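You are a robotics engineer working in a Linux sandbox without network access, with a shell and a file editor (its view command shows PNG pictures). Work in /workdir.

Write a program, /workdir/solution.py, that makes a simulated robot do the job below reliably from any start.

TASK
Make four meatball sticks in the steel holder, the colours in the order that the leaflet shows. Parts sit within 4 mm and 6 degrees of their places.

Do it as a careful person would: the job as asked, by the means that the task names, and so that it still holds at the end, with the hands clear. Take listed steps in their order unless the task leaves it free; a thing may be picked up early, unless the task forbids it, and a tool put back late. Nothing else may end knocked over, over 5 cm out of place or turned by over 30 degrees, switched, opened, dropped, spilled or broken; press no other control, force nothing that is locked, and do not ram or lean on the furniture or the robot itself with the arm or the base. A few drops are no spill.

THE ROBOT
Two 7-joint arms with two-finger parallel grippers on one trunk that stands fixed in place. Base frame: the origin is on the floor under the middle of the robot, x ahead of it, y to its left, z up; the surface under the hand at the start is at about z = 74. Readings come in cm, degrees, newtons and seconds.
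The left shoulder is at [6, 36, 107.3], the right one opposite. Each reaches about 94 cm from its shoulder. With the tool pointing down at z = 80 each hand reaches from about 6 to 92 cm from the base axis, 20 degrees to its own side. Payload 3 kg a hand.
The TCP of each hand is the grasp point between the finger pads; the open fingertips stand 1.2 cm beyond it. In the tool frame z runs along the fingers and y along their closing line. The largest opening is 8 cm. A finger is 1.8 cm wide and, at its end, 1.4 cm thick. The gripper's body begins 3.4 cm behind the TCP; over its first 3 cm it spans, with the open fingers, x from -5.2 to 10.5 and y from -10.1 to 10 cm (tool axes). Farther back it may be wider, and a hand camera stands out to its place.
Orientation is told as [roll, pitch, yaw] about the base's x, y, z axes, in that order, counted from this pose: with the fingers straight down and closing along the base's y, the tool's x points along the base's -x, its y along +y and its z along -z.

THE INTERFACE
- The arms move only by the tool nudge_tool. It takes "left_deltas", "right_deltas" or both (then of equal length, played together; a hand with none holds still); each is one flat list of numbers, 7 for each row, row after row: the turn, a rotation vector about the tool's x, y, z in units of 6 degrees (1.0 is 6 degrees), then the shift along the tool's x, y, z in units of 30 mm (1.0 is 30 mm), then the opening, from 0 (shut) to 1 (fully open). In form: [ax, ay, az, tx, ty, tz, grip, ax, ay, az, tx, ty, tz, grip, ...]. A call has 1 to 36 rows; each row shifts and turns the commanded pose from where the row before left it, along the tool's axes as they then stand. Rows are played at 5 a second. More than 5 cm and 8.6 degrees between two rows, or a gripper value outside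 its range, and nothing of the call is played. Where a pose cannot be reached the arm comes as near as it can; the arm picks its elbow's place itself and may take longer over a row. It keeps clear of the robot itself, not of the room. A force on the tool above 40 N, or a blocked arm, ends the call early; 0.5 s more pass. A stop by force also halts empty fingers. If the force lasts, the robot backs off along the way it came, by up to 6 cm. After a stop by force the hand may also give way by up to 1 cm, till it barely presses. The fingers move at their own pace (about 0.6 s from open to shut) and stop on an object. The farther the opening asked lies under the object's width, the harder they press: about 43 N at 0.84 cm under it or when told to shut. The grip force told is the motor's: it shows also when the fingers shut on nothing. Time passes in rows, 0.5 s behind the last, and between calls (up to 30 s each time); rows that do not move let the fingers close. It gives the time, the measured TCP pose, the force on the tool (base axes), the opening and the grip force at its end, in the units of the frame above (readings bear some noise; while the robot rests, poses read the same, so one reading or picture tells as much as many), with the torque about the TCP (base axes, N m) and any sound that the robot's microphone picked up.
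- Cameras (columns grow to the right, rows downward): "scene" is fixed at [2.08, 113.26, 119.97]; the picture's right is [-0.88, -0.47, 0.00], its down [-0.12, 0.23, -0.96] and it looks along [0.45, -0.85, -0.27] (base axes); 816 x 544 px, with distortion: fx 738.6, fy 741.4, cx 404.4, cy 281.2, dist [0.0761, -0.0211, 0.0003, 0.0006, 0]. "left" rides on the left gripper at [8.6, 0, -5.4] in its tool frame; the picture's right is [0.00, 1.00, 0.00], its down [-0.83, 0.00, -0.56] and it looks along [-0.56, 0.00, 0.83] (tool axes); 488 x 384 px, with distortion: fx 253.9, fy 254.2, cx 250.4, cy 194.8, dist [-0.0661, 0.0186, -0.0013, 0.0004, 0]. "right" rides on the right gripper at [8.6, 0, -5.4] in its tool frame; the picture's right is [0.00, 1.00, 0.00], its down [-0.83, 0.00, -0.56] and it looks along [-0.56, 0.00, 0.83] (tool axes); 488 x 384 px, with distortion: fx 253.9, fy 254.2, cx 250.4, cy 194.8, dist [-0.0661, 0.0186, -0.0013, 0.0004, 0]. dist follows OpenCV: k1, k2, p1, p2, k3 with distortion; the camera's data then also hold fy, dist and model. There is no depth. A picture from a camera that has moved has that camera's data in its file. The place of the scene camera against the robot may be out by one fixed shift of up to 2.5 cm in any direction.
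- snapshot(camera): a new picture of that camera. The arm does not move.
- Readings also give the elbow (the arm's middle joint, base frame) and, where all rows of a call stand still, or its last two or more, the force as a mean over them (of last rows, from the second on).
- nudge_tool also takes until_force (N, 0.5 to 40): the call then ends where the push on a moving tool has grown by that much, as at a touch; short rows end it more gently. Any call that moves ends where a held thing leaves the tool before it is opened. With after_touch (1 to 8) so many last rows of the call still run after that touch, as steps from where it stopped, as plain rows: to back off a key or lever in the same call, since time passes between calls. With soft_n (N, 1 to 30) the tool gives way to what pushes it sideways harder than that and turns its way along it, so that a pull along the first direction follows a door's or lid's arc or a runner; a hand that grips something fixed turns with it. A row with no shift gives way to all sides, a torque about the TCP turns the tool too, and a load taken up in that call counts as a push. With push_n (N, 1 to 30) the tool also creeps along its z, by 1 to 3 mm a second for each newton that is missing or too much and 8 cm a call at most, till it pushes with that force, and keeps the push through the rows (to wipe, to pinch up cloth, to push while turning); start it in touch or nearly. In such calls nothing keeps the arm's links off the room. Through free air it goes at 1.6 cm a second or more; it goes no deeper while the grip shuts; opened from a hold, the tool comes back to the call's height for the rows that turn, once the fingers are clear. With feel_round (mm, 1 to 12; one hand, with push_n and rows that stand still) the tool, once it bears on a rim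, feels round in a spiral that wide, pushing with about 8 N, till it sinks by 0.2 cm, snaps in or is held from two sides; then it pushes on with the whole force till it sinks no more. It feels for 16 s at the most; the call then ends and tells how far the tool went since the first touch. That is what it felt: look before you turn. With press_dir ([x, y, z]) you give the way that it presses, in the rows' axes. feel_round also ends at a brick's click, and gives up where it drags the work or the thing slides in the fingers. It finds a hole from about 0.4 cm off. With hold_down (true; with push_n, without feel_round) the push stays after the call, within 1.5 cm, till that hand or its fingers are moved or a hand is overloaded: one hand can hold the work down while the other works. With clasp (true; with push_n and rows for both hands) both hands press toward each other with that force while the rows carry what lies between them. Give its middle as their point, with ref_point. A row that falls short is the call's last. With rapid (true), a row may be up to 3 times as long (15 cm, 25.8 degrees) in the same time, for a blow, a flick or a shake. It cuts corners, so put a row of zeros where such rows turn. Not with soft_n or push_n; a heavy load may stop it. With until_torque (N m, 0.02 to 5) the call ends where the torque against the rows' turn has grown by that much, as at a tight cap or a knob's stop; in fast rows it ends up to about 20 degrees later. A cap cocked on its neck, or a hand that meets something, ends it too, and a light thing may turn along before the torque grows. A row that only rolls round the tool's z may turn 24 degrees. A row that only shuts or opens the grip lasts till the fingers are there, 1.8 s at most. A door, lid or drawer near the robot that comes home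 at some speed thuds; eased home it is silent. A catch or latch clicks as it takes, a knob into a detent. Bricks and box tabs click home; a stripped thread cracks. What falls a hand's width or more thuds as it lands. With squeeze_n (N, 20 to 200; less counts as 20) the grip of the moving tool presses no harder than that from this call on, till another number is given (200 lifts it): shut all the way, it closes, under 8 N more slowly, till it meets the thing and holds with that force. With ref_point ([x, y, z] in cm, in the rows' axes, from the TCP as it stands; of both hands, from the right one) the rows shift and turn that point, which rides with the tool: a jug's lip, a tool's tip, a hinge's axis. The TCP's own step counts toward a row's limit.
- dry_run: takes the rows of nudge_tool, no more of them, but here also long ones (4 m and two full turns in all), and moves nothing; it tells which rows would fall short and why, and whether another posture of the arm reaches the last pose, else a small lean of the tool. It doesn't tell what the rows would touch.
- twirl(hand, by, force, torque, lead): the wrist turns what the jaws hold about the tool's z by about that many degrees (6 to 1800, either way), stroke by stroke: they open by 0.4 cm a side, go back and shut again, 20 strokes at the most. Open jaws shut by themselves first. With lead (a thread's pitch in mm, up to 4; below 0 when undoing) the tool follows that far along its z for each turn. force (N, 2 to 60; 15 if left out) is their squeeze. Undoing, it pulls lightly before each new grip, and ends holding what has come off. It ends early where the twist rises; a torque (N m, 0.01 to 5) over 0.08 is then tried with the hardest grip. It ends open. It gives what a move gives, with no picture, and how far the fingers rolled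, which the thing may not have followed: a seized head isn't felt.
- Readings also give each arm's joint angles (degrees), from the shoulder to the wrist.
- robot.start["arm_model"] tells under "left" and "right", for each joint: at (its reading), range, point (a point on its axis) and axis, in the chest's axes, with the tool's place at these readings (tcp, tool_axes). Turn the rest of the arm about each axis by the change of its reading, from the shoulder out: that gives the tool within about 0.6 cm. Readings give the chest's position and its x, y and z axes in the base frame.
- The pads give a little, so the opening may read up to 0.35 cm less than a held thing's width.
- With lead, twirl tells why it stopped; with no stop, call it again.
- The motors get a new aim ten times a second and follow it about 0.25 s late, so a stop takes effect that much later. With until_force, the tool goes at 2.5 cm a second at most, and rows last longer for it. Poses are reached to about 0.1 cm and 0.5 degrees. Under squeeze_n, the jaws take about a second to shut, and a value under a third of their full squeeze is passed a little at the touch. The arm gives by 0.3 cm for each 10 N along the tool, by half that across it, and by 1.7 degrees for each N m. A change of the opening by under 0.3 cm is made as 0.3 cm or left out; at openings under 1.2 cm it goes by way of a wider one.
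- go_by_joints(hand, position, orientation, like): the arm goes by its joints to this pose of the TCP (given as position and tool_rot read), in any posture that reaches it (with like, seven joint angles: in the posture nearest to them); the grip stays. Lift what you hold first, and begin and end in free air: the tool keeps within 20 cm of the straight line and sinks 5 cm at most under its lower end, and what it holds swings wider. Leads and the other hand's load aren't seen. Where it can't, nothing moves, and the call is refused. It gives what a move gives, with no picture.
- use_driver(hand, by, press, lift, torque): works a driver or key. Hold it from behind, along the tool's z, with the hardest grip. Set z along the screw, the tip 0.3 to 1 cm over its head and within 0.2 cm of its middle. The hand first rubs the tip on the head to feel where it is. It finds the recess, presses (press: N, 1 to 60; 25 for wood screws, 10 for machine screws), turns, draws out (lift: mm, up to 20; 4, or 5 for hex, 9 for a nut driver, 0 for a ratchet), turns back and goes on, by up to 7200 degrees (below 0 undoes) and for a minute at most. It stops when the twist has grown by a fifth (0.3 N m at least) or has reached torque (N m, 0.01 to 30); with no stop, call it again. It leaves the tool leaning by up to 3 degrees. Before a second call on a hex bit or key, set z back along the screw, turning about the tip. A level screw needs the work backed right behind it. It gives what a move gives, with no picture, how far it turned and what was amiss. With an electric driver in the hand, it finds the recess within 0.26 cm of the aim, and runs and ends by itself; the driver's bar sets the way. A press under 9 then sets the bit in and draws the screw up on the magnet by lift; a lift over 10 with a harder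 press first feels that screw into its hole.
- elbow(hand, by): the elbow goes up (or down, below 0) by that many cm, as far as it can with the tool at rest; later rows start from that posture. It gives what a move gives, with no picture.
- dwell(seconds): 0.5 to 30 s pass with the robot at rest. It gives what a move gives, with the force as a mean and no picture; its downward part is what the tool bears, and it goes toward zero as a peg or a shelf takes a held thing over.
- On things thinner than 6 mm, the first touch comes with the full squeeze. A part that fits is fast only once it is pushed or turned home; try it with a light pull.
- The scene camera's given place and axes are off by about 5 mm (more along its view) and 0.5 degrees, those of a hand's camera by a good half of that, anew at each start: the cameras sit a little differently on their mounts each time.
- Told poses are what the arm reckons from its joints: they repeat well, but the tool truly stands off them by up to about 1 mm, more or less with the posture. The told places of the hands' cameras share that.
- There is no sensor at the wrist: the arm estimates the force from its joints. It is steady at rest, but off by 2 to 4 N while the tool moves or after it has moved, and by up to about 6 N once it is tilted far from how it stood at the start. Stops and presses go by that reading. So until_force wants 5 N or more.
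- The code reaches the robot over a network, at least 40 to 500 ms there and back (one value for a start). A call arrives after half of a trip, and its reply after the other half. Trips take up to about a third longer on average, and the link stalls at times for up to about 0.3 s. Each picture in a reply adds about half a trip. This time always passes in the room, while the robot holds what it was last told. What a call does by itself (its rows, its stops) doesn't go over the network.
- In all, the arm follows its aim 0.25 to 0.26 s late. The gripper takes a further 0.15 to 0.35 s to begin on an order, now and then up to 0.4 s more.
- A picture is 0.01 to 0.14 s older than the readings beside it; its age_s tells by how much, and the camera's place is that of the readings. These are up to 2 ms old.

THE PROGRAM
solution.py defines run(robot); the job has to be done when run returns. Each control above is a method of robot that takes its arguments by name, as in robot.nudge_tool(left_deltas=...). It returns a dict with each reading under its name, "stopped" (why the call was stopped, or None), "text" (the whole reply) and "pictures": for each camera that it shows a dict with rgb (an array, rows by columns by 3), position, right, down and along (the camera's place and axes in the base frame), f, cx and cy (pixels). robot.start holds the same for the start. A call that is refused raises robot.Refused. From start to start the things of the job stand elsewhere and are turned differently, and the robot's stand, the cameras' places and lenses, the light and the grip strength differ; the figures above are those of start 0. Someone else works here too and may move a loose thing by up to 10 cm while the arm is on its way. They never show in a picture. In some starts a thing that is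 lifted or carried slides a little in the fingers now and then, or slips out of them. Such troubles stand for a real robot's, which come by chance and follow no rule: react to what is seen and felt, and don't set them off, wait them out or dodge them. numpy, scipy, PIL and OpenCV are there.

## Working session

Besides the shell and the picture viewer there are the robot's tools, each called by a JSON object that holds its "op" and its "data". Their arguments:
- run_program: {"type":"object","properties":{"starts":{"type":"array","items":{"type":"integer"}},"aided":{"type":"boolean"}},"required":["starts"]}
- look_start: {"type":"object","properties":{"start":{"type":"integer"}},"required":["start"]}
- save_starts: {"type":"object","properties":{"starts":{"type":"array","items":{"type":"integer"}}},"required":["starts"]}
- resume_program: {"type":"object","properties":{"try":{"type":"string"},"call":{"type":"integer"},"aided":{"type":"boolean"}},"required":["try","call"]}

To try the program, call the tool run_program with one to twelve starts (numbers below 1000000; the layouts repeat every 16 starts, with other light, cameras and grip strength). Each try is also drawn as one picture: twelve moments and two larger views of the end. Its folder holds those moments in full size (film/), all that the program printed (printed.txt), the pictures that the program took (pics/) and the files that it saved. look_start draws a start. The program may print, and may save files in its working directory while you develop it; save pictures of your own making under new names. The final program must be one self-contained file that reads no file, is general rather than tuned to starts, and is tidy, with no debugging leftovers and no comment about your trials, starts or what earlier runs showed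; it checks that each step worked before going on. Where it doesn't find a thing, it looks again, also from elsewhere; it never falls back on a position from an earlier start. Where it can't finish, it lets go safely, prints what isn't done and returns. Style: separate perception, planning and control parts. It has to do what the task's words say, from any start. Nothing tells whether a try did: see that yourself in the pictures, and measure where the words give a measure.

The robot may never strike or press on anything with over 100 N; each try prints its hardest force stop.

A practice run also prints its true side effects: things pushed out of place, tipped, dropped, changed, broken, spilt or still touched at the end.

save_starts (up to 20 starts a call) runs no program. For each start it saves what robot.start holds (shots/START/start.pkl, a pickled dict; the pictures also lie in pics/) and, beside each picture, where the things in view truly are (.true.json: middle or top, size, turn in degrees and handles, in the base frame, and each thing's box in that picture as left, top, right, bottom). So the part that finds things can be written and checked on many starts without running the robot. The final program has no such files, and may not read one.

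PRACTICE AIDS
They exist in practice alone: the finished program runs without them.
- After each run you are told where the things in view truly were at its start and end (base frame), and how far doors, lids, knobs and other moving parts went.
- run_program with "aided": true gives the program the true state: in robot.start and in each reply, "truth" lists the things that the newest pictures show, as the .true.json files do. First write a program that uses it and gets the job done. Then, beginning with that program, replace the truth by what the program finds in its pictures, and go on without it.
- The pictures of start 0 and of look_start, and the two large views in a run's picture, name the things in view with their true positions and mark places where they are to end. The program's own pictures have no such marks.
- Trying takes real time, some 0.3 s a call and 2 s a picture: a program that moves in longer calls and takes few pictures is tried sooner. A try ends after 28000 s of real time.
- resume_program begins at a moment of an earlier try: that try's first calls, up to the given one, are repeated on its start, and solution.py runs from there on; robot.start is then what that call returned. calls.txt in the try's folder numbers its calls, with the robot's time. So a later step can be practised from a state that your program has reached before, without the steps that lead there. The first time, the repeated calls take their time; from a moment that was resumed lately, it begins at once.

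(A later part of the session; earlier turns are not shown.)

```bash
cd /workdir && sed -n 520,965p solution.py
```

```text
            if np.linalg.norm(centre - place) < 0.14 * distance:
                found.append(Ball(place, ball_colour(view, centre), trust * max(1, 40 / distance), distance))
    kept = []
    for ball in sorted(found, key=lambda b: -b.trust):
        if ball.colour and all(np.linalg.norm(ball.centre - b.centre) > 2.3 for b in kept):
            kept.append(ball)
    return kept


def hole_axis(view, centre, clarity=0.87):
    """The axis of a ball's hole, found as a mouth darker than its rim; None if none shows this clearly."""
    toward = unit(view.origin - centre)
    facing = np.linspace(0.3, 1, 1200)[:, None]
    turn = np.arange(len(facing))[:, None] * np.pi * (3 - np.sqrt(5))
    first, second = across(toward)
    axes = facing * toward + np.sqrt(1 - facing ** 2) * (np.cos(turn) * first + np.sin(turn) * second)
    first, second = across(axes)
    angles = np.linspace(0, 2 * np.pi, 16, endpoint=False)[:, None]
    ring = np.cos(angles) * first[:, None] + np.sin(angles) * second[:, None]
    pixels = view.project(np.stack([centre + height * axes[:, None] + radius * ring
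                                    for radius, height in ((0.3, 1.12), (0.64, BALL_HALF))]))
    glint = int(0.45 * view.matrix[0, 0] / np.linalg.norm(view.origin - centre)) | 1
    matt = cv2.morphologyEx(view.lightness, cv2.MORPH_OPEN, disc(glint))
    darker = np.diff(sample(matt, pixels), axis=0)[0]
    clear = np.tanh(darker / 0.1).mean(1) * (view.sees(pixels).mean((0, 2)) > 0.9)
    if clear.max() < clarity:
        return None
    depth = np.minimum(darker, 1.2).mean(1) * (clear > clear.max() - 0.1)
    return unit(np.maximum(depth - 0.85 * depth.max(), 0) @ axes)


def tilt_of(axis):
    """The angle of a line to the vertical."""
    return np.degrees(np.arccos(np.clip(np.abs(axis[..., 2]), 0, 1)))


def held_ball(view, ball):
    """The ball in the fingers (tool frame) as it shows now, for it may have slid or turned."""
    slides = np.array([[0.15 * slide, aside, slide] for slide in np.arange(-0.9, 0.9, 0.025)
                       for aside in np.linspace(-0.1, 0.1, 5)])
    rays = outline_rays(view, view.from_tool(ball.centre + slides), np.radians(range(0, 360, 8)), (0.95, 1.05))
    pixels = view.project(view.origin + rays)
    use = view.sees(pixels).all(2) & (np.abs(unit(rays[:, :, 1] - rays[:, :, 0])[..., 2]) < 0.93)
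    step = np.diff(sample(np.dstack([view.lightness, 2 * view.warmth, 3 * view.redness]), pixels), axis=2)[:, :, 0]
    outline = (np.tanh(np.linalg.norm(step, axis=2) / 0.25) * use).sum(1) / np.maximum(use.sum(1), 1)
    centre = ball.centre + slides[(outline - 0.1 * np.linalg.norm(slides, axis=1)).argmax()]
    axis = hole_axis(view, view.from_tool(centre), clarity=0.82)
    turned = axis is not None and abs(axis @ view.tool_axes @ ball.axis) < np.cos(np.radians(10))
    return Ball(centre, ball.colour, axis=axis @ view.tool_axes if turned else ball.axis)


def ball_shown_at(view, place):
    """Whether a ball shows about at a place on a stick."""
    centre, share = fit_ball(view, place, UP, doubt=0.5)
    aside = np.linalg.norm(np.cross(centre - place, unit(place - view.origin)))
    return share > 0.6 and aside < 0.65 and np.linalg.norm(centre - place) < 2.5


# ---- sticks --------------------------------------------------------------------------

FAINT = 0.1     # the least contrast of a stick that lies on the grey table


@dataclass(eq=False)
class Stick:
    foot: np.ndarray
    tip: np.ndarray

    @property
    def axis(self):
        return unit(self.tip - self.foot)

    @property
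    def fallen(self):
        return angle_between(self.axis, UP) > 12

    def at(self, distances):
        """Points at these distances from the foot."""
        return self.foot + np.asarray(distances)[..., None] * self.axis


def stick_in_socket(holder, index):
    """How a stick should stand in a socket."""
    return Stick(*(socket_place(holder, index, BORE_BOTTOM + length) for length in (0, STICK_LENGTH)))


def probes_beside(view, points, axis, offsets):
    """For points on a line, the points at these offsets to its sides as a camera sees it."""
    return points[:, None] + unit(np.cross(axis, points - view.origin))[:, None] * offsets[:, None]


def stick_profiles(view, points, axis, reach):
    """How much warmer than its two sides a stick-wide band is, at offsets beside each point.

    Gives that contrast (zero where hidden) and the probed points, both by point and offset.
    """
    probes = probes_beside(view, points, axis, np.arange(-reach - 0.45, reach + 0.46, 0.05))
    pixels = view.project(probes)
    warmth = ndimage.gaussian_filter1d(sample(view.warmth, pixels), 1.6, axis=1)
    seen = view.sees(pixels)
    contrast = warmth[:, 9:-9] - np.maximum(warmth[:, :-18], warmth[:, 18:])
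    return np.maximum(contrast, 0) * (seen[:, 9:-9] & seen[:, :-18] & seen[:, 18:]), probes[:, 9:-9]


def fit_stick(views, stick, span=(3.5, 13.2), foot_doubt=1.0, faintest=0.18):
    """Fit a stick's line to the pictures, along a span of its length.

    Gives the stick, moved only sideways, and for each picture the share of the span that shows it.
    """
    stations, sideways = np.linspace(*span, 32), np.array(across(stick.axis))

    def moved(shift):
        foot, tip = np.array([stick.foot, stick.tip]) + shift.reshape(2, 2) @ sideways
        return Stick(foot, foot + STICK_LENGTH * unit(tip - foot))

    shift = np.zeros(4)
    for reach in (1.2, 0.4):
        guess, rays, origins, clear = moved(shift), [], [], []
        for view in views:
            contrast, probes = stick_profiles(view, guess.at(stations), guess.axis, reach)
            middle = ndimage.gaussian_filter1d(contrast, 2.0, axis=1)
            at, _ = crest(middle)
            points = probes[:, 0] + (probes[:, 1] - probes[:, 0]) * at[:, None]
            rays.append(unit(points - view.origin))
            origins.append(view.origin[None])
            clear.append(contrast.max(1) > faintest)
        rays, origins, clear = np.array(rays), np.array(origins), np.array(clear)

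        def misses(shift):
            line = moved(shift)
            return (unit(np.cross(rays, line.axis)) * (line.foot - origins)).sum(2)

        stiffness = 0.05 / np.array([foot_doubt, foot_doubt, 1.0, 1.0])
        shift = least_squares(lambda s: np.r_[misses(s)[clear], s * stiffness], shift,
                              loss="cauchy", f_scale=reach / 8).x
    return moved(shift), ((np.abs(misses(shift)) < 0.08) & clear).mean(1)


def bamboo_end(view, points, axis, reach=0.1):
    """Where the bamboo ends along points 0.04 cm apart that run out over a stick's end.

    Gives the index of that point, the middle of the bamboo just before it, and how sharply it
    ends (1 at best).
    """
    contrast, probes = stick_profiles(view, points, axis, reach)
    strength = contrast.max(1)
    present = np.clip(strength / (0.7 * np.percentile(strength, 85) + 0.05), 0, 1)
    sums = np.r_[0, np.cumsum(present)]
    drop = (2 * sums[20:-20] - sums[:-40] - sums[40:]) / 20
    end = 20 + drop.argmax()
    at, _ = crest(ndimage.gaussian_filter1d(contrast[end - 20:end].mean(0), 2.0)[None])
    return end, probes[end, 0] + (probes[end, 1] - probes[end, 0]) * at[0], drop.max()


def rise_of(view, stick):
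    """How much farther up a stick ends than its fitted line says."""
    stations = np.arange(STICK_LENGTH - 2.5, STICK_LENGTH + 4.5, 0.04)
    return stations[bamboo_end(view, stick.at(stations), stick.axis)[0]] - STICK_LENGTH


def held_stick(view, stick):
    """The stick in the fingers (tool frame) as it shows now, for it may have swung about its grip.

    The camera lies in the plane of that swing. So a swing is told only by the foot of a stick that
    hangs along the fingers; of one held across them, only the sideways lean is taken.
    """
    length = -stick.foot @ stick.axis
    grip = stick.at(length)
    if abs(stick.axis[2]) < 0.8:
        fitted, shown = fit_stick([view], Stick(*view.from_tool([stick.foot, stick.tip])), span=(0.5, length - 1.2))
        aside = view.to_tool(fitted.foot)[1] if shown[0] > 0.3 else stick.foot[1]
        foot = np.array([stick.foot[0], aside, stick.foot[2]])
    else:
        arm = (stick.foot - grip) * [1, 0, 1]
        swings = Rotation.from_rotvec(np.arange(-0.6, 0.6, 0.04 / length)[:, None] * [0, 1, 0])
        points = view.from_tool(grip + swings.apply(arm))
        end, edge, sharpness = bamboo_end(view, points, view.tool_axes @ arm, reach=0.6)
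        if sharpness < 0.5 or not view.sees(view.project(points[end + 15])):
            return stick
        foot = view.to_tool(edge - 0.85 * STICK_RADIUS * unit(points[end] - points[end - 1]))
    return Stick(foot, foot + STICK_LENGTH * unit(grip - foot))


def streaks(view, faintest=0.2):
    """A map of the pixels that belong to something thin and warmer than its two sides."""
    return view.free * (cv2.morphologyEx(view.warmth, cv2.MORPH_TOPHAT, np.ones((13, 13))) > faintest)


def standing_sticks(views, tray, table_z):
    """The sticks that stand upright on the tray, roughly placed."""
    x, y = np.meshgrid(*(np.arange(-half, half, 0.25) for half in tray.half), indexing="ij")
    ground = tray.outer(np.dstack([x, y, 0 * x]))[..., :2]
    ridges = [streaks(view) for view in views]
    heights, score = table_z + np.arange(6.0, 14.0), np.zeros(x.shape)
    for z in heights:
        points = np.dstack([ground, np.full(x.shape, z)])
        votes = np.array([np.where(view.sees(pixels), sample(ridge, pixels), np.nan) for view, ridge
                          in zip(views, ridges) for pixels in [view.project(points)]])
        agreed = (np.nansum(votes, 0) > 1.5) & (np.nansum(1 - votes, 0) < 0.6)
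        score += blur(ndimage.maximum_filter(agreed, 4).astype(np.float32), 1.0) / len(heights)
    feet = [np.r_[ground[i, j], table_z + TRAY_FLOOR] for i, j in peaks(score, 13, 0.4)]
    sticks = []
    for foot in feet:
        stick, shown = fit_stick(views, Stick(foot, foot + STICK_LENGTH * UP))
        fresh = all(np.linalg.norm(stick.at(7) - other.at(7)) > 1.5 for other in sticks)
        if fresh and (shown > 0.5).sum() >= 2 and not stick.fallen:
            sticks.append(stick)
    return sticks


def streak_ends(mask):
    """The two end pixels of each long, straight streak in a map."""
    mask, ends = (mask > 0).astype(np.uint8), []
    for _ in range(16):
        lines = cv2.HoughLines(mask, 3, np.pi / 360, 70)
        if lines is None:
            break
        offset, angle = lines[0, 0]
        normal = np.array([np.cos(angle), np.sin(angle)])
        pixels = np.argwhere(mask)[:, ::-1]
        pixels = pixels[np.abs(pixels @ normal - offset) < 5]
        along = pixels @ [-normal[1], normal[0]]
        streak = max(np.split(pixels[along.argsort()], np.flatnonzero(np.diff(np.sort(along)) > 22) + 1), key=len)
        mask[streak[:, 1], streak[:, 0]] = 0
        if len(streak) > 50:
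            middle = streak.mean(0)
            way = np.linalg.svd(streak - middle, full_matrices=False)[2][0]
            along = (streak - middle) @ way
            ends.append(middle + np.outer([along.min(), along.max()], way))
    return ends


def stick_from_streak(view, pixels, support, table_z):
    """The stick, if any, whose part runs between two pixels at the heights that have the most support."""
    levels, stations = table_z + np.arange(0.2, 16.5, 0.4), np.arange(-15, 15, 0.25)
    pairs = np.array(list(itertools.product(*view.on_level(pixels[:, None], levels[:, None]))))
    pairs = pairs[np.abs(np.linalg.norm(pairs[:, 1] - pairs[:, 0], axis=1) / STICK_LENGTH - 0.8) < 0.3]
    if len(pairs) == 0:
        return None
    part = Stick(*pairs[support(np.linspace(pairs[:, 0], pairs[:, 1], 12)).sum((0, 1)).argmax()])
    line = (part.foot + part.tip) / 2 + stations[:, None] * part.axis
    cover = ndimage.uniform_filter1d(support(line).sum(0), int(4 * STICK_LENGTH), mode="constant")
    middle = line[ndimage.gaussian_filter1d(cover, 2.0).argmax()]
    return Stick(*(middle + way * STICK_LENGTH / 2 * part.axis for way in (-1, 1)))


def fallen_sticks(views, known, table_z):
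    """The sticks besides the known ones that lie or lean, roughly placed and either way round; surest first."""
    masks, guesses, found = [streaks(view, 1.3 * FAINT) * ~is_red(view.smooth) for view in views], [], []

    def support(points):
        return np.array([sample(mask, view.project(points)) for view, mask in zip(views, masks)])

    def evidence(guess):
        stick, shown = guess
        shares = np.minimum(shown, support(np.linspace(stick.foot, stick.tip)).mean(1))
        return shares[shares > 0.45].sum()

    def account_for(stick):
        for view, mask in zip(views, masks):
            cv2.polylines(mask, [view.project(np.linspace(stick.foot, stick.tip)).astype(np.int32)], False, 0, 7)

    for stick in known:
        account_for(stick)
    for view, mask in zip(views, masks):
        sticks = [stick_from_streak(view, pixels, support, table_z) for pixels in streak_ends(mask)]
        guesses += [fit_stick(views, stick, span=(0.8, 13.2), faintest=FAINT) for stick in sticks if stick]
    while guesses and evidence(best := max(guesses, key=evidence)) > 1.3:
        account_for(stick := best[0])
        if tilt_of(stick.axis) > 12 and -1 < min(stick.foot[2], stick.tip[2]) - table_z < SOCKET_TOP + 1:
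            found.append(stick)
    return found


def end_shape(view, stick):
    """How ill a stick's tip end fits a square end and a point, and how far out each would put it."""
    stations, window = np.arange(-3.4, 2.0, 0.05), np.arange(-2.0, 0.6, 0.05)
    probes = probes_beside(view, stick.at(STICK_LENGTH + stations), stick.axis, np.linspace(-0.5, 0.5, 21))
    yellow = sample(view.rgb[..., 0] - view.rgb[..., 2], view.project(probes))
    amount = yellow[:, 3:-3].mean(1) - (yellow[:, :3].mean(1) + yellow[:, -3:].mean(1)) / 2
    shapes = np.array([np.ones(len(window)), np.minimum(0.4 - 0.6 * window / POINT_LENGTH, 1)]) * (window < 0)
    pieces = np.lib.stride_tricks.sliding_window_view(amount + 1e-6, len(window))
    likeness = unit(ndimage.gaussian_filter1d(shapes, 1.5)) @ unit(pieces).T
    return 1.002 - likeness.max(1), stations[likeness.argmax(1)] - window[0]


def measure_fallen(views, stick):
    """A fallen stick fitted to close pictures, or None; and whether it is sure which end is the point."""
    stick, shown = fit_stick(views, stick, span=(1.0, 13.0), faintest=FAINT)
    if shown.min() < 0.5 or not stick.fallen:
        return None, False
    ways = [stick, Stick(stick.tip, stick.foot)]
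    misfit, beyond = np.moveaxis([[end_shape(view, way) for view in views] for way in ways], 2, 0)
    pointed = np.log(misfit[..., 0] / misfit[..., 1]).sum(1)
    end, *best = np.unravel_index(misfit.argmin(), misfit.shape)
    ends = ways[end].at(beyond[(end, *best)] + np.array([0, STICK_LENGTH]))
    return Stick(*ends if pointed.argmax() == end else ends[::-1]), np.ptp(pointed) > 2.0


# ---- leaflet -------------------------------------------------------------------------

def even_row(score):
    """The best four peaks of a map that stand side by side at even gaps, from left to right; or None."""
    rows = []
    for row in itertools.combinations(sorted(map(tuple, peaks(score, 25, 0.55)[:16]), key=lambda p: p[1]), STICKS):
        gaps = np.diff(row, axis=0)
        if np.abs(gaps - gaps.mean(0)).max() < 5 and np.abs(gaps[:, 0]).max() < 10 and 26 < gaps[:, 1].mean() < 42:
            rows.append(np.array(row))
    return max(rows, key=lambda row: score[tuple(row.T)].sum(), default=None)


def read_leaflet(view, foot):
    """The colours of each stick, from the red end and from the bottom up, and the rays to the sticks.

    The picture is laid flat on a leaning plane through the foot point, and the drawing of the
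    finished job is found as four stacks of three balls in an even row. Gives None if it is unclear.
    """
    aside, upward = np.meshgrid(np.arange(-24, 24, 0.1), np.arange(-6, 24, 0.1))
    slope = heading(0) * np.sin(LEAFLET_LEAN) + UP * np.cos(LEAFLET_LEAN)
    plane = foot + aside[..., None] * heading(-90) + upward[..., None] * slope
    pixels = view.project(plane)
    seen = view.sees(pixels).astype(np.float32)
    light, warmth, redness = (sample(m, pixels) for m in (view.lightness, view.warmth, view.redness))
    shade = blur(ndimage.grey_closing(light, 51), 6) - light
    paper = (shade < 0.12) * seen
    warmth, redness = (m - blur(m * paper, 25) / (blur(paper, 25) + 1e-6) for m in (warmth, redness))
    kinds = {PRAWN: warmth > 0.45, BLACK: (shade > 0.6) & (warmth < 0.3),
             FISH: (warmth > 0.05) & (warmth < 0.4) & (shade < 0.6)}
    shares = np.array([blur(mask * seen, 2.5) for mask in kinds.values()])
    ball, margin = shares.max(0), blur(paper, 2.5)

    steps = np.array([(rise, slant) for rise in range(10, 18) for slant in (-1, 0, 1)])
    stacks = np.array([ball + np.roll(ball, step, (0, 1)) + np.roll(ball, -step, (0, 1)) for step in steps])
    score = stacks.max(0) / LAYERS * np.minimum(np.roll(margin, 15, 1), np.roll(margin, -15, 1))
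    middles = even_row(blur(score, 1.5))
    if middles is None:
        return None

    order = []
    for middle in middles:
        step = steps[stacks[:, middle[0], middle[1]].argmax()]
        sites = [shares[(slice(None), *(middle + k * step))] for k in (-1, 0, 1)]
        if min(site.max() for site in sites) < 0.55:
            return None
        order.append([list(kinds)[site.argmax()] for site in sites])
    red = (redness > 0.25) & (redness > 0.75 * warmth)
    marks = [red[max(i - 45, 0):i - 18, max(j + way * 18 - 16, 0):j + way * 18 + 16].sum()
             for way, (i, j) in ((-1, middles[0]), (1, middles[-1]))]
    if max(marks) < 8 + 3 * min(marks):
        return None
    return order if marks[0] > marks[1] else order[::-1], unit(plane[tuple(middles.T)] - view.origin)


def meeting_point(first, first_ray, second, second_ray):
    """Where the rays from two places come nearest to each other."""
    a, b = np.linalg.lstsq(np.c_[first_ray, -second_ray], second - first, rcond=None)[0]
    return (first + a * first_ray + second + b * second_ray) / 2


def locate_leaflet(sightings, table_z):
    """The frame of the leaflet's lower edge, from (origin, rays to the drawn sticks) of two views."""
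    (first, first_rays), (second, second_rays) = sightings
    points = np.array([meeting_point(first, a, second, b) for a, b in zip(first_rays, second_rays)])
    feet = points - (points[:, 2:] - table_z) * [np.tan(LEAFLET_LEAN), 0, 1]
    leftward = unit(np.polyfit(range(STICKS), feet, 1)[0] * -1)
    return Frame(feet.mean(0) - 1.9 * leftward, bearing(leftward), np.array([LEAFLET_HALF, 0]))


# ---- what is known of the table --------------------------------------------------------

@dataclass
class Scene:
    tray: Frame
    holder: Frame
    leaflet: Frame                                  # its lower edge
    balls: list = field(default_factory=list)       # loose ones
    sticks: list = field(default_factory=list)      # loose ones
    stands: list = field(default_factory=list)
    seated: dict = field(default_factory=dict)      # socket -> its stick
    stacks: list = field(default_factory=lambda: [[] for _ in range(STICKS)])
    mishaps: list = field(default_factory=list)     # poses from which a look or a grip failed

    @property
    def table_z(self):
        return self.holder.origin[2]

    @property
    def back(self):
        """The x from which on the leaflet and the shelves may stand, behind the tray."""
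        return self.tray.origin[0] + self.tray.half[1] + 2.5

    def behind_leaflet(self, points):
        """Whether one of the points lies behind the leaflet's face."""
        x, y, z = self.leaflet.inner(points).T
        return ((np.abs(x) < self.leaflet.half[0]) & (y < -z * np.tan(LEAFLET_LEAN))).any()

    def behind_stack(self, view, point):
        """Whether the line of sight to a point passes through a ball on a stick."""
        places = [socket_place(self.holder, index, layer_height(layer))
                  for index, stack in enumerate(self.stacks) for layer in range(len(stack))]
        return any(np.linalg.norm(np.cross(place - point, unit(view.origin - point))) < BALL_RADIUS for place in places)

    def ground(self, points):
        return self.table_z + np.maximum(TRAY_FLOOR * (self.tray.outside(points) < 0),
                                         PLATE_TOP * (self.holder.outside(points) < 0))

    @property
    def known_sticks(self):
        return [*self.sticks, *self.seated.values()]

    @property
    def sticks_missing(self):
        return STICKS - len(self.known_sticks)

    def move_holder(self, holder):
        self.holder, self.seated = holder, {index: stick_in_socket(holder, index) for index in self.seated}

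    def note_sticks(self, seen):
        """Take in those of the sticks seen that are loose and new, as long as some are missing."""
        for stick in seen:
            new = all(np.linalg.norm((stick.at(7) - other.at(7))[:2]) > 2.5 or stick.fallen != other.fallen
                      for other in self.known_sticks)
            loose = stick.fallen or self.holder.outside(stick.at(5)) > 0
            if self.sticks_missing > 0 and new and loose and not self.behind_leaflet(stick.at([2.5, 11.5])):
                self.sticks.append(stick)

    def note_balls(self, view):
        """Take in what a picture shows of the loose balls; gives those that it shows."""
        shown = []
        for seen in spot_balls(view, self.tray, self.holder):
            if self.behind_leaflet(np.linspace(view.origin, seen.centre)) or self.behind_stack(view, seen.centre):
                continue
            known = min(self.balls, key=lambda b: np.linalg.norm(b.centre - seen.centre), default=None)
            if known is None or np.linalg.norm(known.centre - seen.centre) > 1.8:
                self.balls.append(known := seen)
            else:
                known.trust = min(known.trust + seen.trust, 3.0)
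                if seen.distance < known.distance + 8:
                    known.centre, known.colour, known.distance = seen.centre, seen.colour, seen.distance
            shown.append(known)
        for ball in self.balls:
            distance = np.linalg.norm(ball.centre - view.origin)
            if ball not in shown and distance < 50 and in_plain_sight(view, ball.centre):
                ball.trust -= 3.0 if distance < 20 and not self.behind_stack(view, ball.centre) else 0.5
        self.balls = [ball for ball in self.balls if ball.trust > 0]
        return shown
```

```bash
cd /workdir && sed -n 965,1455p solution.py
```

```text
        return shown


# ======================================================================================
# Planning: where the hand fits, which arm does what, and by which way
# ======================================================================================

BALL_GRIP = np.array([0.0, 0.0, 0.55])      # a held ball's centre, in the tool's frame
CORNER_GRIP = np.array([0.55, 0.0, 0.8])    # the same, where the fingers cannot come so near
BALL_OPENING, STICK_OPENING = 4.6, 2.6
STICK_GRIP = 12.5                           # from the foot
HOVER = 7.0
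YAWS, PITCHES = range(-195, 196, 15), (0, -10, -20, 10, 20, 30, 40, 50, 60)
UPRIGHT = 16.0                              # a ball tilted more than this is first stood up
URGENCY = 85.0                              # so much cost is accepted to take a fallen stick first
DETOUR = 45.0                               # the cost of putting a part down to take it anew
AWKWARD = 25.0                              # the cost of a grip with the fingers' corners
TIGHT = 75.0                                # a ball whose grip costs more is first pushed into the open
YAW_RANGE = {"left": (-190, 100), "right": (-100, 190)}     # about the bearing from the shoulder
PARK = {"left": make_pose([42, 45, 104]), "right": make_pose([42, -45, 104])}


def spheres(start, end, radius, spacing=1.0):
    count = int(np.linalg.norm(np.subtract(end, start)) / spacing) + 2
    return np.c_[np.linspace(start, end, count), np.full(count, radius)]


def obstacles(scene, spare=()):
    """All that the hand must miss, as rows of x, y, z, radius; but for the spared things."""
    holder, tray, z = scene.holder, scene.tray, scene.table_z
    parts = [[[*ball.centre, BALL_RADIUS]] for ball in scene.balls if ball not in spare]
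    parts += [spheres(foot + 0.6 * UP, foot + 1.3 * UP, 1.0) for foot in scene.stands]
    parts += [spheres(s.foot, s.at(STICK_LENGTH - 0.3), 0.35, 0.7)
              for s in scene.known_sticks if s not in spare]
    for index, stack in enumerate(scene.stacks):
        heights = [PLATE_TOP + 0.8, SOCKET_TOP - 0.8]
        parts.append(spheres(*(socket_place(holder, index, h) for h in heights), 1.15))
        parts += [[[*socket_place(holder, index, layer_height(k)), 1.6]] for k in range(len(stack))]
    for frame, level in ((holder, z + PLATE_TOP), (tray, z + TRAY_RIM)):
        corners = Frame(np.r_[frame.origin[:2], level - 0.3], frame.yaw, frame.half - 0.3).corners
        parts += [spheres(a, b, 0.3, 0.8) for a, b in zip(corners, np.roll(corners, 1, axis=0))]
    parts.append(spheres(*holder.outer([[12.8, -2.7, 3.2], [12.8, 2.7, 3.2]]), 0.4))
    width = scene.leaflet.half[0]
    for height in np.arange(0, 28, 2.0):
        depth = -height * np.tan(LEAFLET_LEAN)
        corners = scene.leaflet.outer([[-width, -16, height], [-width, depth, height],
                                       [width, depth, height], [width, -16, height]])
        parts += [spheres(a, b, 0.5, 2.5) for a, b in zip(corners, corners[1:])]
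    for depth in (0, 6, 12, 18):
        parts.append(spheres([scene.back + depth, -70, z + SHELF_HEIGHT + 0.5],
                             [scene.back + depth, 70, z + SHELF_HEIGHT + 0.5], 0.5, 5.0))
    return np.concatenate(parts)


def hand_boxes(opening, held=None):
    """Body, camera, wrist, fingers and the part they hold, as low and high corners in the tool's frame."""
    boxes = [((-2.5, -10.3, -6.5), (2.5, 10.3, -3.4)), ((-3.1, -10.3, -10), (3.1, 10.3, -6.5)),
             ((-5.2, -3, -8.4), (0, 3, -4.2)), ((0, -1.5, -9.5), (10.6, 1.5, -4.2)),
             ((-4.7, -10.3, -15), (4.7, 10.3, -10)), ((-5.2, -5.5, -29), (5.2, 5.5, -15))]
    for thickness, low, high in ((1.45, -0.5, 1.2), (1.9, -1.0, -0.5), (2.35, -1.6, -1.0), (2.9, -3.4, -1.6)):
        inner, outer = opening / 2, opening / 2 + thickness
        boxes += [((-0.9, inner, low), (0.9, outer, high)), ((-0.9, -outer, low), (0.9, -inner, high))]
    if isinstance(held, Ball):
        boxes.append((held.centre - BALL_HALF, held.centre + BALL_HALF))
    elif isinstance(held, Stick):
        boxes += [(point - 0.3, point + 0.3) for point in held.at(np.linspace(0, STICK_LENGTH, 10))]
    return np.array(boxes, float)


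def finger_corner(pitch):
    """The lowest point of the fingers' ends with the tool at this pitch, in the tool's frame."""
    return np.array([-0.9 * np.sign(pitch), 0, 1.2])


def wrist_joint(side, pose):
    """The place of the arm's last joint but one, which stands off the tool's axis toward the shoulder."""
    tool_z = axes_of(pose)[:, 2]
    wrist = pose[:3] - 20.7 * tool_z
    line = SHOULDER[side] - wrist
    return wrist + 8.8 * unit(line - (line @ tool_z) * tool_z)


def clearances(poses, boxes, things):
    """For each pose, the least gap between the hand, with either arm's wrist, and the things; up to 5 cm."""
    gaps = []
    for pose in poses:
        local = (things[:, :3] - pose[:3]) @ axes_of(pose)
        near = ((local > boxes[:, 0].min(0) - 7) & (local < boxes[:, 1].max(0) + 7)).all(1)
        beyond = np.maximum(boxes[:, None, 0] - local[near], local[near] - boxes[:, None, 1])
        distance = np.linalg.norm(np.maximum(beyond, 0), axis=2) + np.minimum(beyond.max(2), 0)
        to_wrist = cdist([wrist_joint(side, pose) for side in SHOULDER], things[:, :3]) - things[:, 3] - 6.5
        gaps.append((distance - things[near, 3]).min(initial=min(to_wrist.min(), 5.0)))
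    return np.array(gaps)


def over_ground(scene, pose, boxes):
    """How high the hand's lowest part is over the table, the tray or the plate."""
    corners = np.concatenate([box_corners(*box) for box in boxes]) @ axes_of(pose).T + pose[:3]
    return (corners[:, 2] - scene.ground(corners)).min()


def crowding(gaps):
    """The cost of passing this near to things."""
    return 4 * np.maximum(2.0 - gaps, 0) ** 2 + 150 * np.maximum(0.3 - gaps, 0)


def strain(side, pose):
    """The cost of a pose for the arm's joints; infinite where it is out of reach."""
    stretch = np.linalg.norm(wrist_joint(side, pose) - SHOULDER[side])
    twist = pose[5] - bearing(pose[:3] - SHOULDER[side])
    if not (28 < stretch < 71 and YAW_RANGE[side][0] < twist < YAW_RANGE[side][1]):
        return np.inf
    return 0.6 * max(stretch - 66, 0) ** 2 + 0.03 * abs(pose[5]) + 0.15 * abs(pose[4])


def wariness(scene, pose):
    """The cost of a pose like those at or over which something failed."""
    return 25 * sum(np.linalg.norm(pose[:3] - other[:3]) < HOVER + 0.5 and np.abs(pose[3:] - other[3:]).max() < 25
                    for other in scene.mishaps)


def pose_holding(point, grip, yaw, pitch):
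    """The pose that brings a point of the tool's frame to a point of the base frame."""
    pose = make_pose(point, yaw, pitch)
    return shifted(pose, -axes_of(pose) @ grip)


def backed_off(pose, distance=HOVER):
    """The pose drawn back from a ball: along the fingers, or straight up where the camera is the low side."""
    return shifted(pose, -distance * axes_of(pose)[:, 2]) if pose[4] > 0 else raised(pose, distance)


def ranked_poses(scene, side, point, grip, yaws, pitches, opening, spare=(), rises=(0, 3.5, HOVER), away=raised):
    """(cost, pose) for the ways in which a hand can come straight to a point from so far away, best first."""
    things, boxes, ranked = obstacles(scene, spare), hand_boxes(opening), []
    for yaw, pitch in itertools.product(yaws, pitches):
        pose = pose_holding(point, grip, yaw, pitch)
        cost = max(strain(side, pose), strain(side, away(pose, rises[-1]))) + wariness(scene, pose)
        lift = max(0.3 - over_ground(scene, pose, boxes), 0) if np.isfinite(cost) else np.inf
        if lift < 0.3:
            gap = clearances([away(raised(pose, lift), rise) for rise in rises], boxes, things).min()
            if gap > -0.5:
                ranked.append((cost + crowding(gap), raised(pose, lift)))
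    return sorted(ranked, key=lambda entry: entry[0])


def socket_poses(scene, side, index, pitches):
    """(cost, pose) for working over a socket's stick, with room to look at it from both sides."""
    tip = socket_place(scene.holder, index, BORE_BOTTOM + STICK_LENGTH)
    ranked = ranked_poses(scene, side, tip, np.zeros(3), range(-45, 46, 15), pitches, BALL_OPENING,
                          spare=scene.seated.values(), rises=(0, 5))
    ranked = [(cost + max(strain(side, look) for look in stereo_poses(tip, pose)), pose) for cost, pose in ranked]
    return sorted((entry for entry in ranked if np.isfinite(entry[0])), key=lambda entry: entry[0])


def stereo_poses(point, pose):
    """Two poses, turned like the given one, that show a stick's top from either side."""
    return [pose_holding(point, np.array([0, aside, 5.0]), pose[5], pose[4]) for aside in (3.2, -3.2)]


def between(start, end, step, turn):
    """The poses, from after the start to the end, of steps of at most this length and this many degrees."""
    lengths = np.linalg.norm((end - start).reshape(2, 3), axis=1)
    return np.linspace(start, end, int(max(*np.ceil(lengths / [step, turn]), 1)) + 1)[1:]


def way_points(scene, side, pose):
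    """Poses by which the hand may leave or reach a pose: drawn back, raised, or leaning less or more."""
    xs = {min(pose[0], x) for x in (np.inf, *scene.back - [7, 10, 14], scene.holder.origin[0] - 7)}
    zs = {max(pose[2], scene.table_z + level) for level in (0, 18.5, 21, 32)}
    pitches = {pose[4], *(pitch for pitch in (-20, 0, 20) if abs(pitch - pose[4]) > 2)}
    poses = [make_pose([x, pose[1], z], pose[5], pitch) for x, z, pitch in itertools.product(xs, zs, pitches)]
    return [p for p in poses if np.abs(p - pose).max() > 1.5 and np.isfinite(strain(side, p))]


def share_over_work(scene, points):
    """For each two points, the share of the line between them that runs over the holder or behind it."""
    area = Frame(scene.holder.origin + 8 * heading(0), scene.holder.yaw, PLATE_HALF + [3, 11])
    return (area.outside(np.linspace(points[:, None], points[None], 30)) < 0).mean(0)


def routes(scene, side, start, goal, opening, held=None, slack=0.15):
    """Ways from pose to pose as lists of poses, best first; none is tighter than its own ends, but for a slack.

    A held part is carried round the work rather than over it. A leg between two way points is
    checked only once it lies on the shortest way left.
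    """
    things, boxes = obstacles(scene), hand_boxes(opening, held)
    start_gap, goal_gap = clearances([start, goal], boxes, things)
    least_gap = min(start_gap, max(goal_gap, -0.5), 0.5) - slack
    nodes = np.array([start, goal, *way_points(scene, side, start), *way_points(scene, side, goal)])
    nodes = nodes[(np.arange(len(nodes)) < 2) | (clearances(nodes, boxes, things) > least_gap)]
    lengths = cdist(nodes[:, :3], nodes[:, :3]) + cdist(nodes[:, 3:], nodes[:, 3:]) / 5
    costs, checked = lengths * (1 + 4 * share_over_work(scene, nodes[:, :3]) if held else 1) + 2, set()
    while True:
        totals, before = dijkstra(costs, indices=0, return_predecessors=True)
        if np.isinf(totals[1]):
            return
        path = [1]
        while path[0] != 0:
            path.insert(0, before[path[0]])
        pairs = list(zip(path, path[1:]))
        if checked.issuperset(pairs):
            yield list(nodes[path[1:]])
            costs[max(pairs, key=lambda pair: costs[pair])] = np.inf
        for a, b in set(pairs) - checked:
            gaps = clearances(between(nodes[a], nodes[b], 1.0, 4.0), boxes, things)
            costs[a, b] += crowding(gaps).sum() if gaps.min() > least_gap else np.inf
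            checked.add((a, b))


def free_spot(scene, near_y):
    """A place on the table before the tray, with room round it, that both arms reach."""
    front = scene.tray.origin[0] - scene.tray.half[1]
    spots = np.array([[front - gap, y, scene.table_z] for gap in (6, 9, 12) for y in range(-20, 21, 2)])
    others = np.array([b.centre for b in scene.balls] + [s.at(d) for s in scene.sticks for d in (0, 7, 14)]
                      + [scene.tray.origin])
    room = np.linalg.norm(spots[:, None, :2] - others[:, :2], axis=2).min(1)
    merit = np.minimum(room, 13) + 0.2 * (front - spots[:, 0]) - 0.1 * np.abs(spots[:, 1] - near_y)
    return spots[merit.argmax()]


@dataclass
class Plan:
    """Which hand takes a part in which pose, and its pose over the socket (None: not in one go)."""
    cost: float
    part: object
    side: str
    pick: np.ndarray
    place: np.ndarray = None


@dataclass
class Push(Plan):
    """A stroke from the pose of the pick to that of the place, which should bring a ball to a goal."""
    goal: np.ndarray = None


def cheapest(plans):
    return min(filter(None, plans), key=lambda plan: plan.cost, default=None)


def mismatch(y, ys, socket_y, socket_ys):
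    """The cost of taking the part at y for this socket; parts and sockets pair off from left to right."""
    return 40 * abs(np.mean(np.less(ys, y)) + 0.5 / len(ys)
                    - np.mean(np.less(socket_ys, socket_y)) - 0.5 / len(socket_ys))


def deliveries(scene, part, side, picks, index):
    """Plans that take a part in these poses to a socket, with the pitch kept so that it stays upright."""
    places = socket_poses(scene, side, index, [p for p in PITCHES if abs(p) <= 20])
    for cost, pick in picks:
        fitting = [(c, pose) for c, pose in places if pose[4] == pick[4]]
        extra, place = fitting[0] if fitting else (DETOUR, None)
        yield Plan(cost + extra, part, side, pick, place)


def plan_standing_stick(scene, index, busy_side):
    socket_ys = [socket_place(scene.holder, k, 0)[1] for k in range(STICKS) if k not in scene.seated]
    plans = []
    standing = [stick for stick in scene.sticks if not stick.fallen]
    for stick, side in itertools.product(standing, SHOULDER):
        picks = ranked_poses(scene, side, stick.at(STICK_GRIP), np.zeros(3), range(-45, 46, 15), (0, -10, -20),
                             STICK_OPENING, spare=[stick], rises=(0, 2.5, 5.5))
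        extra = 4 * (side != busy_side) + mismatch(stick.foot[1], [s.foot[1] for s in standing],
                                                   socket_place(scene.holder, index, 0)[1], socket_ys)
        plans += deliveries(scene, stick, side, [(cost + extra, pose) for cost, pose in picks], index)
    return cheapest(plan for plan in plans if plan.place is not None)


def in_hand(pose, stick):
    """A stick in the frame of the tool, once the fingers have shut on it at this pose and brought it into line."""
    axes = axes_of(pose)
    station = (pose[:3] + 0.8 * axes[:, 2] - stick.foot) @ stick.axis
    grip, axis = (stick.at(station) - pose[:3]) @ axes * [1, 0, 1], unit(stick.axis @ axes * [1, 0, 1])
    return Stick(grip - station * axis, grip + (STICK_LENGTH - station) * axis)


def upright_pitch(held):
    """The tool's pitch at which a held stick stands upright."""
    return np.degrees(np.arctan2(held.axis[0], -held.axis[2]))


def pinch_opening(stick, yaw):
    """The opening that passes over a fallen stick with the hand at this yaw, in line with it or askew."""
    return 2.0 + 2.0 * abs(np.tan(np.radians(yaw - bearing(stick.axis))))


def pinches(scene, stick, skews):
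    """(cost, side, pose, distance from the foot) for the grips on a fallen stick with the fingers' very ends."""
    things = obstacles(scene, [stick])
    for skew, side, station, pitch in itertools.product(skews, SHOULDER, np.arange(1.0, 13.0, 1.4), range(-50, 51, 10)):
        yaws = bearing(stick.axis) + skew + np.arange(-360, 361, 180)
        corner, opening = finger_corner(pitch), pinch_opening(stick, yaws[0])
        point = stick.at(station)
        point[2] = max(point[2] - 0.5, scene.ground(point) + STICK_RADIUS) + 0.25
        for cost, pick in ranked_poses(scene, side, point, corner, yaws, [pitch], opening, spare=[stick]):
            gap = clearances([raised(pick, -0.45)], hand_boxes(opening), things)[0]
            yield cost + crowding(gap) + abs(skew) * (0.6 + abs(pitch) / 20) + abs(station - 8), side, pick, station


def plan_fallen_stick(scene, stick, index):
    """A grip from which a fallen stick can be erected in a socket, or else any; askew only if none is at ease."""
    plans = []
    for cost, side, pick, station in pinches(scene, stick, [0]):
        held, places = in_hand(pick, stick), []
        if index is not None and station > 7.5 and -85 < upright_pitch(held) < 20:
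            bottom = socket_place(scene.holder, index, BORE_BOTTOM)
            places = ranked_poses(scene, side, bottom, held.foot, range(-30, 31, 15), [upright_pitch(held)],
                                  STICK_OPENING, spare=[stick], rises=(0, 2, 4.5))
        extra, place = places[0] if places else (DETOUR, None)
        plans.append(Plan(cost + extra - URGENCY, stick, side, pick, place))
    if all(plan.cost > DETOUR + 30 - URGENCY for plan in plans):
        plans += [Plan(cost + DETOUR - URGENCY, stick, side, pick)
                  for cost, side, pick, _ in pinches(scene, stick, (-45, -30, -15, 15, 30, 45))]
    return cheapest(plans)


def plan_lay_down(scene, side, held):
    """The pose in which a held stick is laid on a free place, as flat as can be and along the tray; or None."""
    spot, boxes, things, options = free_spot(scene, 0.0), hand_boxes(STICK_OPENING, held), obstacles(scene), []
    corners = np.concatenate([box_corners(*box) for box in boxes])
    for yaw, pitch in itertools.product(YAWS, range(-50, 51, 5)):
        pose = pose_holding(spot, held.at(STICK_LENGTH / 2), yaw, pitch)
        pose[2] = spot[2] + 0.3 - (corners @ axes_of(pose)[2]).min()
        way = axes_of(pose) @ held.axis
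        cost = strain(side, pose) + wariness(scene, pose) + 60 * abs(way[2]) + 20 * abs(way[0])
        if np.isfinite(cost):
            options.append((cost + crowding(clearances([pose], boxes, things)[0]), pose))
    return min(options, key=lambda entry: entry[0], default=(0, None))[1]


def plan_fallen_looks(scene, stick):
    """The hand and the two poses that show a fallen stick well from either side; or None."""
    aside = 4.0 * heading(bearing(stick.axis) + 90)
    options = []
    for side in SHOULDER:
        pair = [ranked_poses(scene, side, stick.at(STICK_LENGTH / 2) + way * aside, np.array([1.0, 0, 14.0]),
                             range(-90, 91, 30), range(-40, 21, 10), MAX_OPENING, rises=(0,)) for way in (1, -1)]
        options += [(cost + other_cost, side, [pose, other]) for (cost, pose), (other_cost, other)
                    in itertools.product(*pair) if (pose[3:] == other[3:]).all()]
    return min(options, key=lambda entry: entry[0])[1:] if options else None


def ball_picks(scene, side, ball, centre=None, yaws=YAWS, pitches=PITCHES):
    """(cost, pose) for the grips on a ball, best first; also with the fingers' corners where room is short."""
    def grips(point, extra):
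        ranked = ranked_poses(scene, side, ball.centre if centre is None else centre, point, yaws, pitches,
                              BALL_OPENING, spare=[ball], rises=np.linspace(0, HOVER, 5), away=backed_off)
        return [(cost + extra, pose) for cost, pose in ranked]

    picks = grips(BALL_GRIP, 0)
    if not picks or picks[0][0] > AWKWARD:
        picks += grips(CORNER_GRIP, AWKWARD) + grips(CORNER_GRIP * [-1, 1, 1], AWKWARD)
    return sorted(picks, key=lambda entry: entry[0])


def plan_ball(scene, order, index, busy_side):
    """The best way to get a ball of the next colour for a socket, or None."""
    colour = order[index][len(scene.stacks[index])]
    socket_ys = [socket_place(scene.holder, k, 0)[1] for k in range(STICKS)
                 for wanted in order[k][len(scene.stacks[k]):] if wanted == colour]
    balls = sorted((b for b in scene.balls if b.colour == colour), key=lambda b: -b.trust)[:len(socket_ys)]
    plans = []
    for ball, side in itertools.product(balls, SHOULDER):
        extra = 4 * (side != busy_side) + mismatch(ball.centre[1], [b.centre[1] for b in balls],
                                                   socket_place(scene.holder, index, 0)[1], socket_ys)
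        picks = [(cost + extra, pose) for cost, pose in ball_picks(scene, side, ball)]
        plans += deliveries(scene, ball, side, picks, index)
    if all(plan.cost > TIGHT for plan in plans):
        plans += [plan_push(scene, ball) for ball in balls]
    return cheapest(plans)


def grip_cost(scene, ball, centre):
    """The cost of the best grip on a ball if it lay at this centre; with none, more the nearer to the sockets."""
    costs = [cost for side in SHOULDER for cost, _ in ball_picks(scene, side, ball, centre)]
    return min(costs, default=3 * TIGHT - 10 * abs(scene.holder.inner(centre)[1]))


def shoved(scene, centre, poses, boxes, things):
    """The places of a ball that the hand shoves ahead of it through these poses, as far as it does not jam."""
    track, spans = [], np.r_[np.full(len(boxes), BALL_RADIUS), BALL_HALF + things[:, 3]]
    for pose in poses:
        axes = axes_of(pose)
        for _ in range(6):
            on_hand = np.clip((centre - pose[:3]) @ axes, boxes[:, 0], boxes[:, 1]) @ axes.T + pose[:3]
            lines = centre - np.r_[on_hand, things[:, :3]]
            overlaps = spans - np.linalg.norm(lines, axis=1)
            if overlaps.max() < 0.06:
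                track.append(centre)
                break
            centre = centre + overlaps.max() * unit(lines[overlaps.argmax()] * [1, 1, 0])
            centre[2] = scene.ground(centre) + BALL_HALF
        else:
            break
    return track


def strokes(scene, ball):
    """The level strokes of the shut fingers that have room and would move a ball."""
    things, with_ball, boxes = obstacles(scene, [ball]), obstacles(scene), hand_boxes(0.0)
    for yaw, pitch, turn, aside in itertools.product(YAWS, (-30, *PITCHES), (0, 90, 180, 270), (0, 0.9, -0.9)):
        way = heading(yaw + turn)
        point = ball.centre - way + aside * np.cross(UP, way) - 0.6 * UP
        middle = pose_holding(point, finger_corner(pitch), yaw, pitch)
        side = min(SHOULDER, key=lambda side: strain(side, middle))
        if strain(side, middle) > 30 or (turn == 0 and pitch > 20):
            continue
        lift = max(0.3 - over_ground(scene, middle, boxes), 0)
        middle = raised(middle, lift)
        if lift > 1.0 or clearances([middle], boxes, things)[0] < 0:
            continue
        starts = [shifted(middle, -lead * way) for lead in (1.5, 2.5, 3.5, 5.0)]
        gaps = [clearances(np.linspace(start, backed_off(start), 4), boxes, with_ball).min() for start in starts]
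        start, gap = starts[np.argmax(gaps)], max(gaps)
        poses = between(start, shifted(middle, 4.0 * way), 0.25, 1.0)
        clear = (clearances(poses, boxes, things) > 0) & [strain(side, pose) < 30 for pose in poses]
        track = shoved(scene, ball.centre, poses[:leading(clear)], boxes, things)
        if gap > 0 and track and over_ground(scene, end := poses[len(track) - 1], boxes) > 0.1:
            travel = np.linalg.norm(track[-1] - ball.centre)
            cost = strain(side, start) + wariness(scene, start) + crowding(gap) + 10 * abs(aside) - 20 * travel
            if travel > 0.6:
                yield Push(cost, ball, side, start, end, track[-1])


def plan_push(scene, ball):
    """The stroke that best frees a ball from a tight place; None if none is needed or helps."""
    tightness = grip_cost(scene, ball, ball.centre)
    if tightness < TIGHT:
        return None
    by_goal, pushes = {}, []
    for push in strokes(scene, ball):
        by_goal.setdefault(tuple((push.goal / 1.5).round()), []).append(push)
    for push in map(cheapest, by_goal.values()):
        left = grip_cost(scene, ball, push.goal)
        if left < tightness - 5:
            pushes.append(replace(push, cost=TIGHT + 0.1 * push.cost + 0.4 * left))
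    return cheapest(pushes)


def plan_hole_look(scene, ball, eyes):
    """The plan from over whose grip the camera sees most of the sides that these eyes have not faced; or None."""
    axes = np.array([heading(angle) + rise * UP for angle in range(0, 360, 10) for rise in (0.1, 0.4, 1.0, 3.0)])

    def faced(eye):
        return np.abs(unit(axes) @ unit(eye - ball.centre)) > 0.62

    unseen = ~np.any([faced(eye) for eye in eyes], axis=0)
    return cheapest(Plan(cost - 150 * faced(eye_of(pose))[unseen].sum() / max(unseen.sum(), 1),
                         ball, side, raised(pose, -HOVER))
                    for side in SHOULDER for cost, pose in
                    ranked_poses(scene, side, ball.centre + HOVER * UP, BALL_GRIP, YAWS, (0, -15, -30),
                                 BALL_OPENING, rises=(0,)))


def tilt_left(held_axis, pitch):
    """How far an axis that is fixed in the tool's frame leans with the tool at this pitch."""
    return tilt_of(axes_of(make_pose([0, 0, 0], 0, pitch)) @ held_axis)


def plan_turn(scene, ball):
    """The grip from which the hand can turn a lying ball most nearly upright."""
    def tilt_after(pose):
        return min(tilt_left(ball.axis @ axes_of(pose), pitch) for pitch in PITCHES)

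    return cheapest(Plan(cost + 1.5 * tilt_after(pose), ball, side, pose)
                    for side in SHOULDER for cost, pose in ball_picks(scene, side, ball))


def plan_set_down(scene, side, ball):
    """The pose in which a held ball is stood on a free place, as upright as can be; or None."""
    centre = free_spot(scene, 0.0) + (BALL_HALF + 0.1) * UP
    ranked = ranked_poses(scene, side, centre, ball.centre, YAWS, range(-20, 61, 5), BALL_OPENING)
    return min(ranked, key=lambda entry: entry[0] + 3 * tilt_left(ball.axis, entry[1][4]), default=(0, None))[1]


def lowest_pose(scene, pose):
    """The pose lowered until the hand's body is just over the tips of the seated sticks."""
    tips = np.array([[*stick.at(STICK_LENGTH - 0.3), 0.3] for stick in scene.seated.values()])
    column = [raised(pose, -depth) for depth in np.arange(0, 6, 0.05)]
    clear = clearances(column, hand_boxes(BALL_OPENING), tips) > 0.4
    return column[max(leading(clear) - 1, 0)]


def within_reach(side, pose):
    """The pose, drawn toward the shoulder as far as the arm's length asks."""
    toward = unit((SHOULDER[side] - pose[:3]) * [1, 1, 0])
    options = (shifted(pose, toward * distance) for distance in range(25))
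    return next((option for option in options if strain(side, option) < 15), pose)
```

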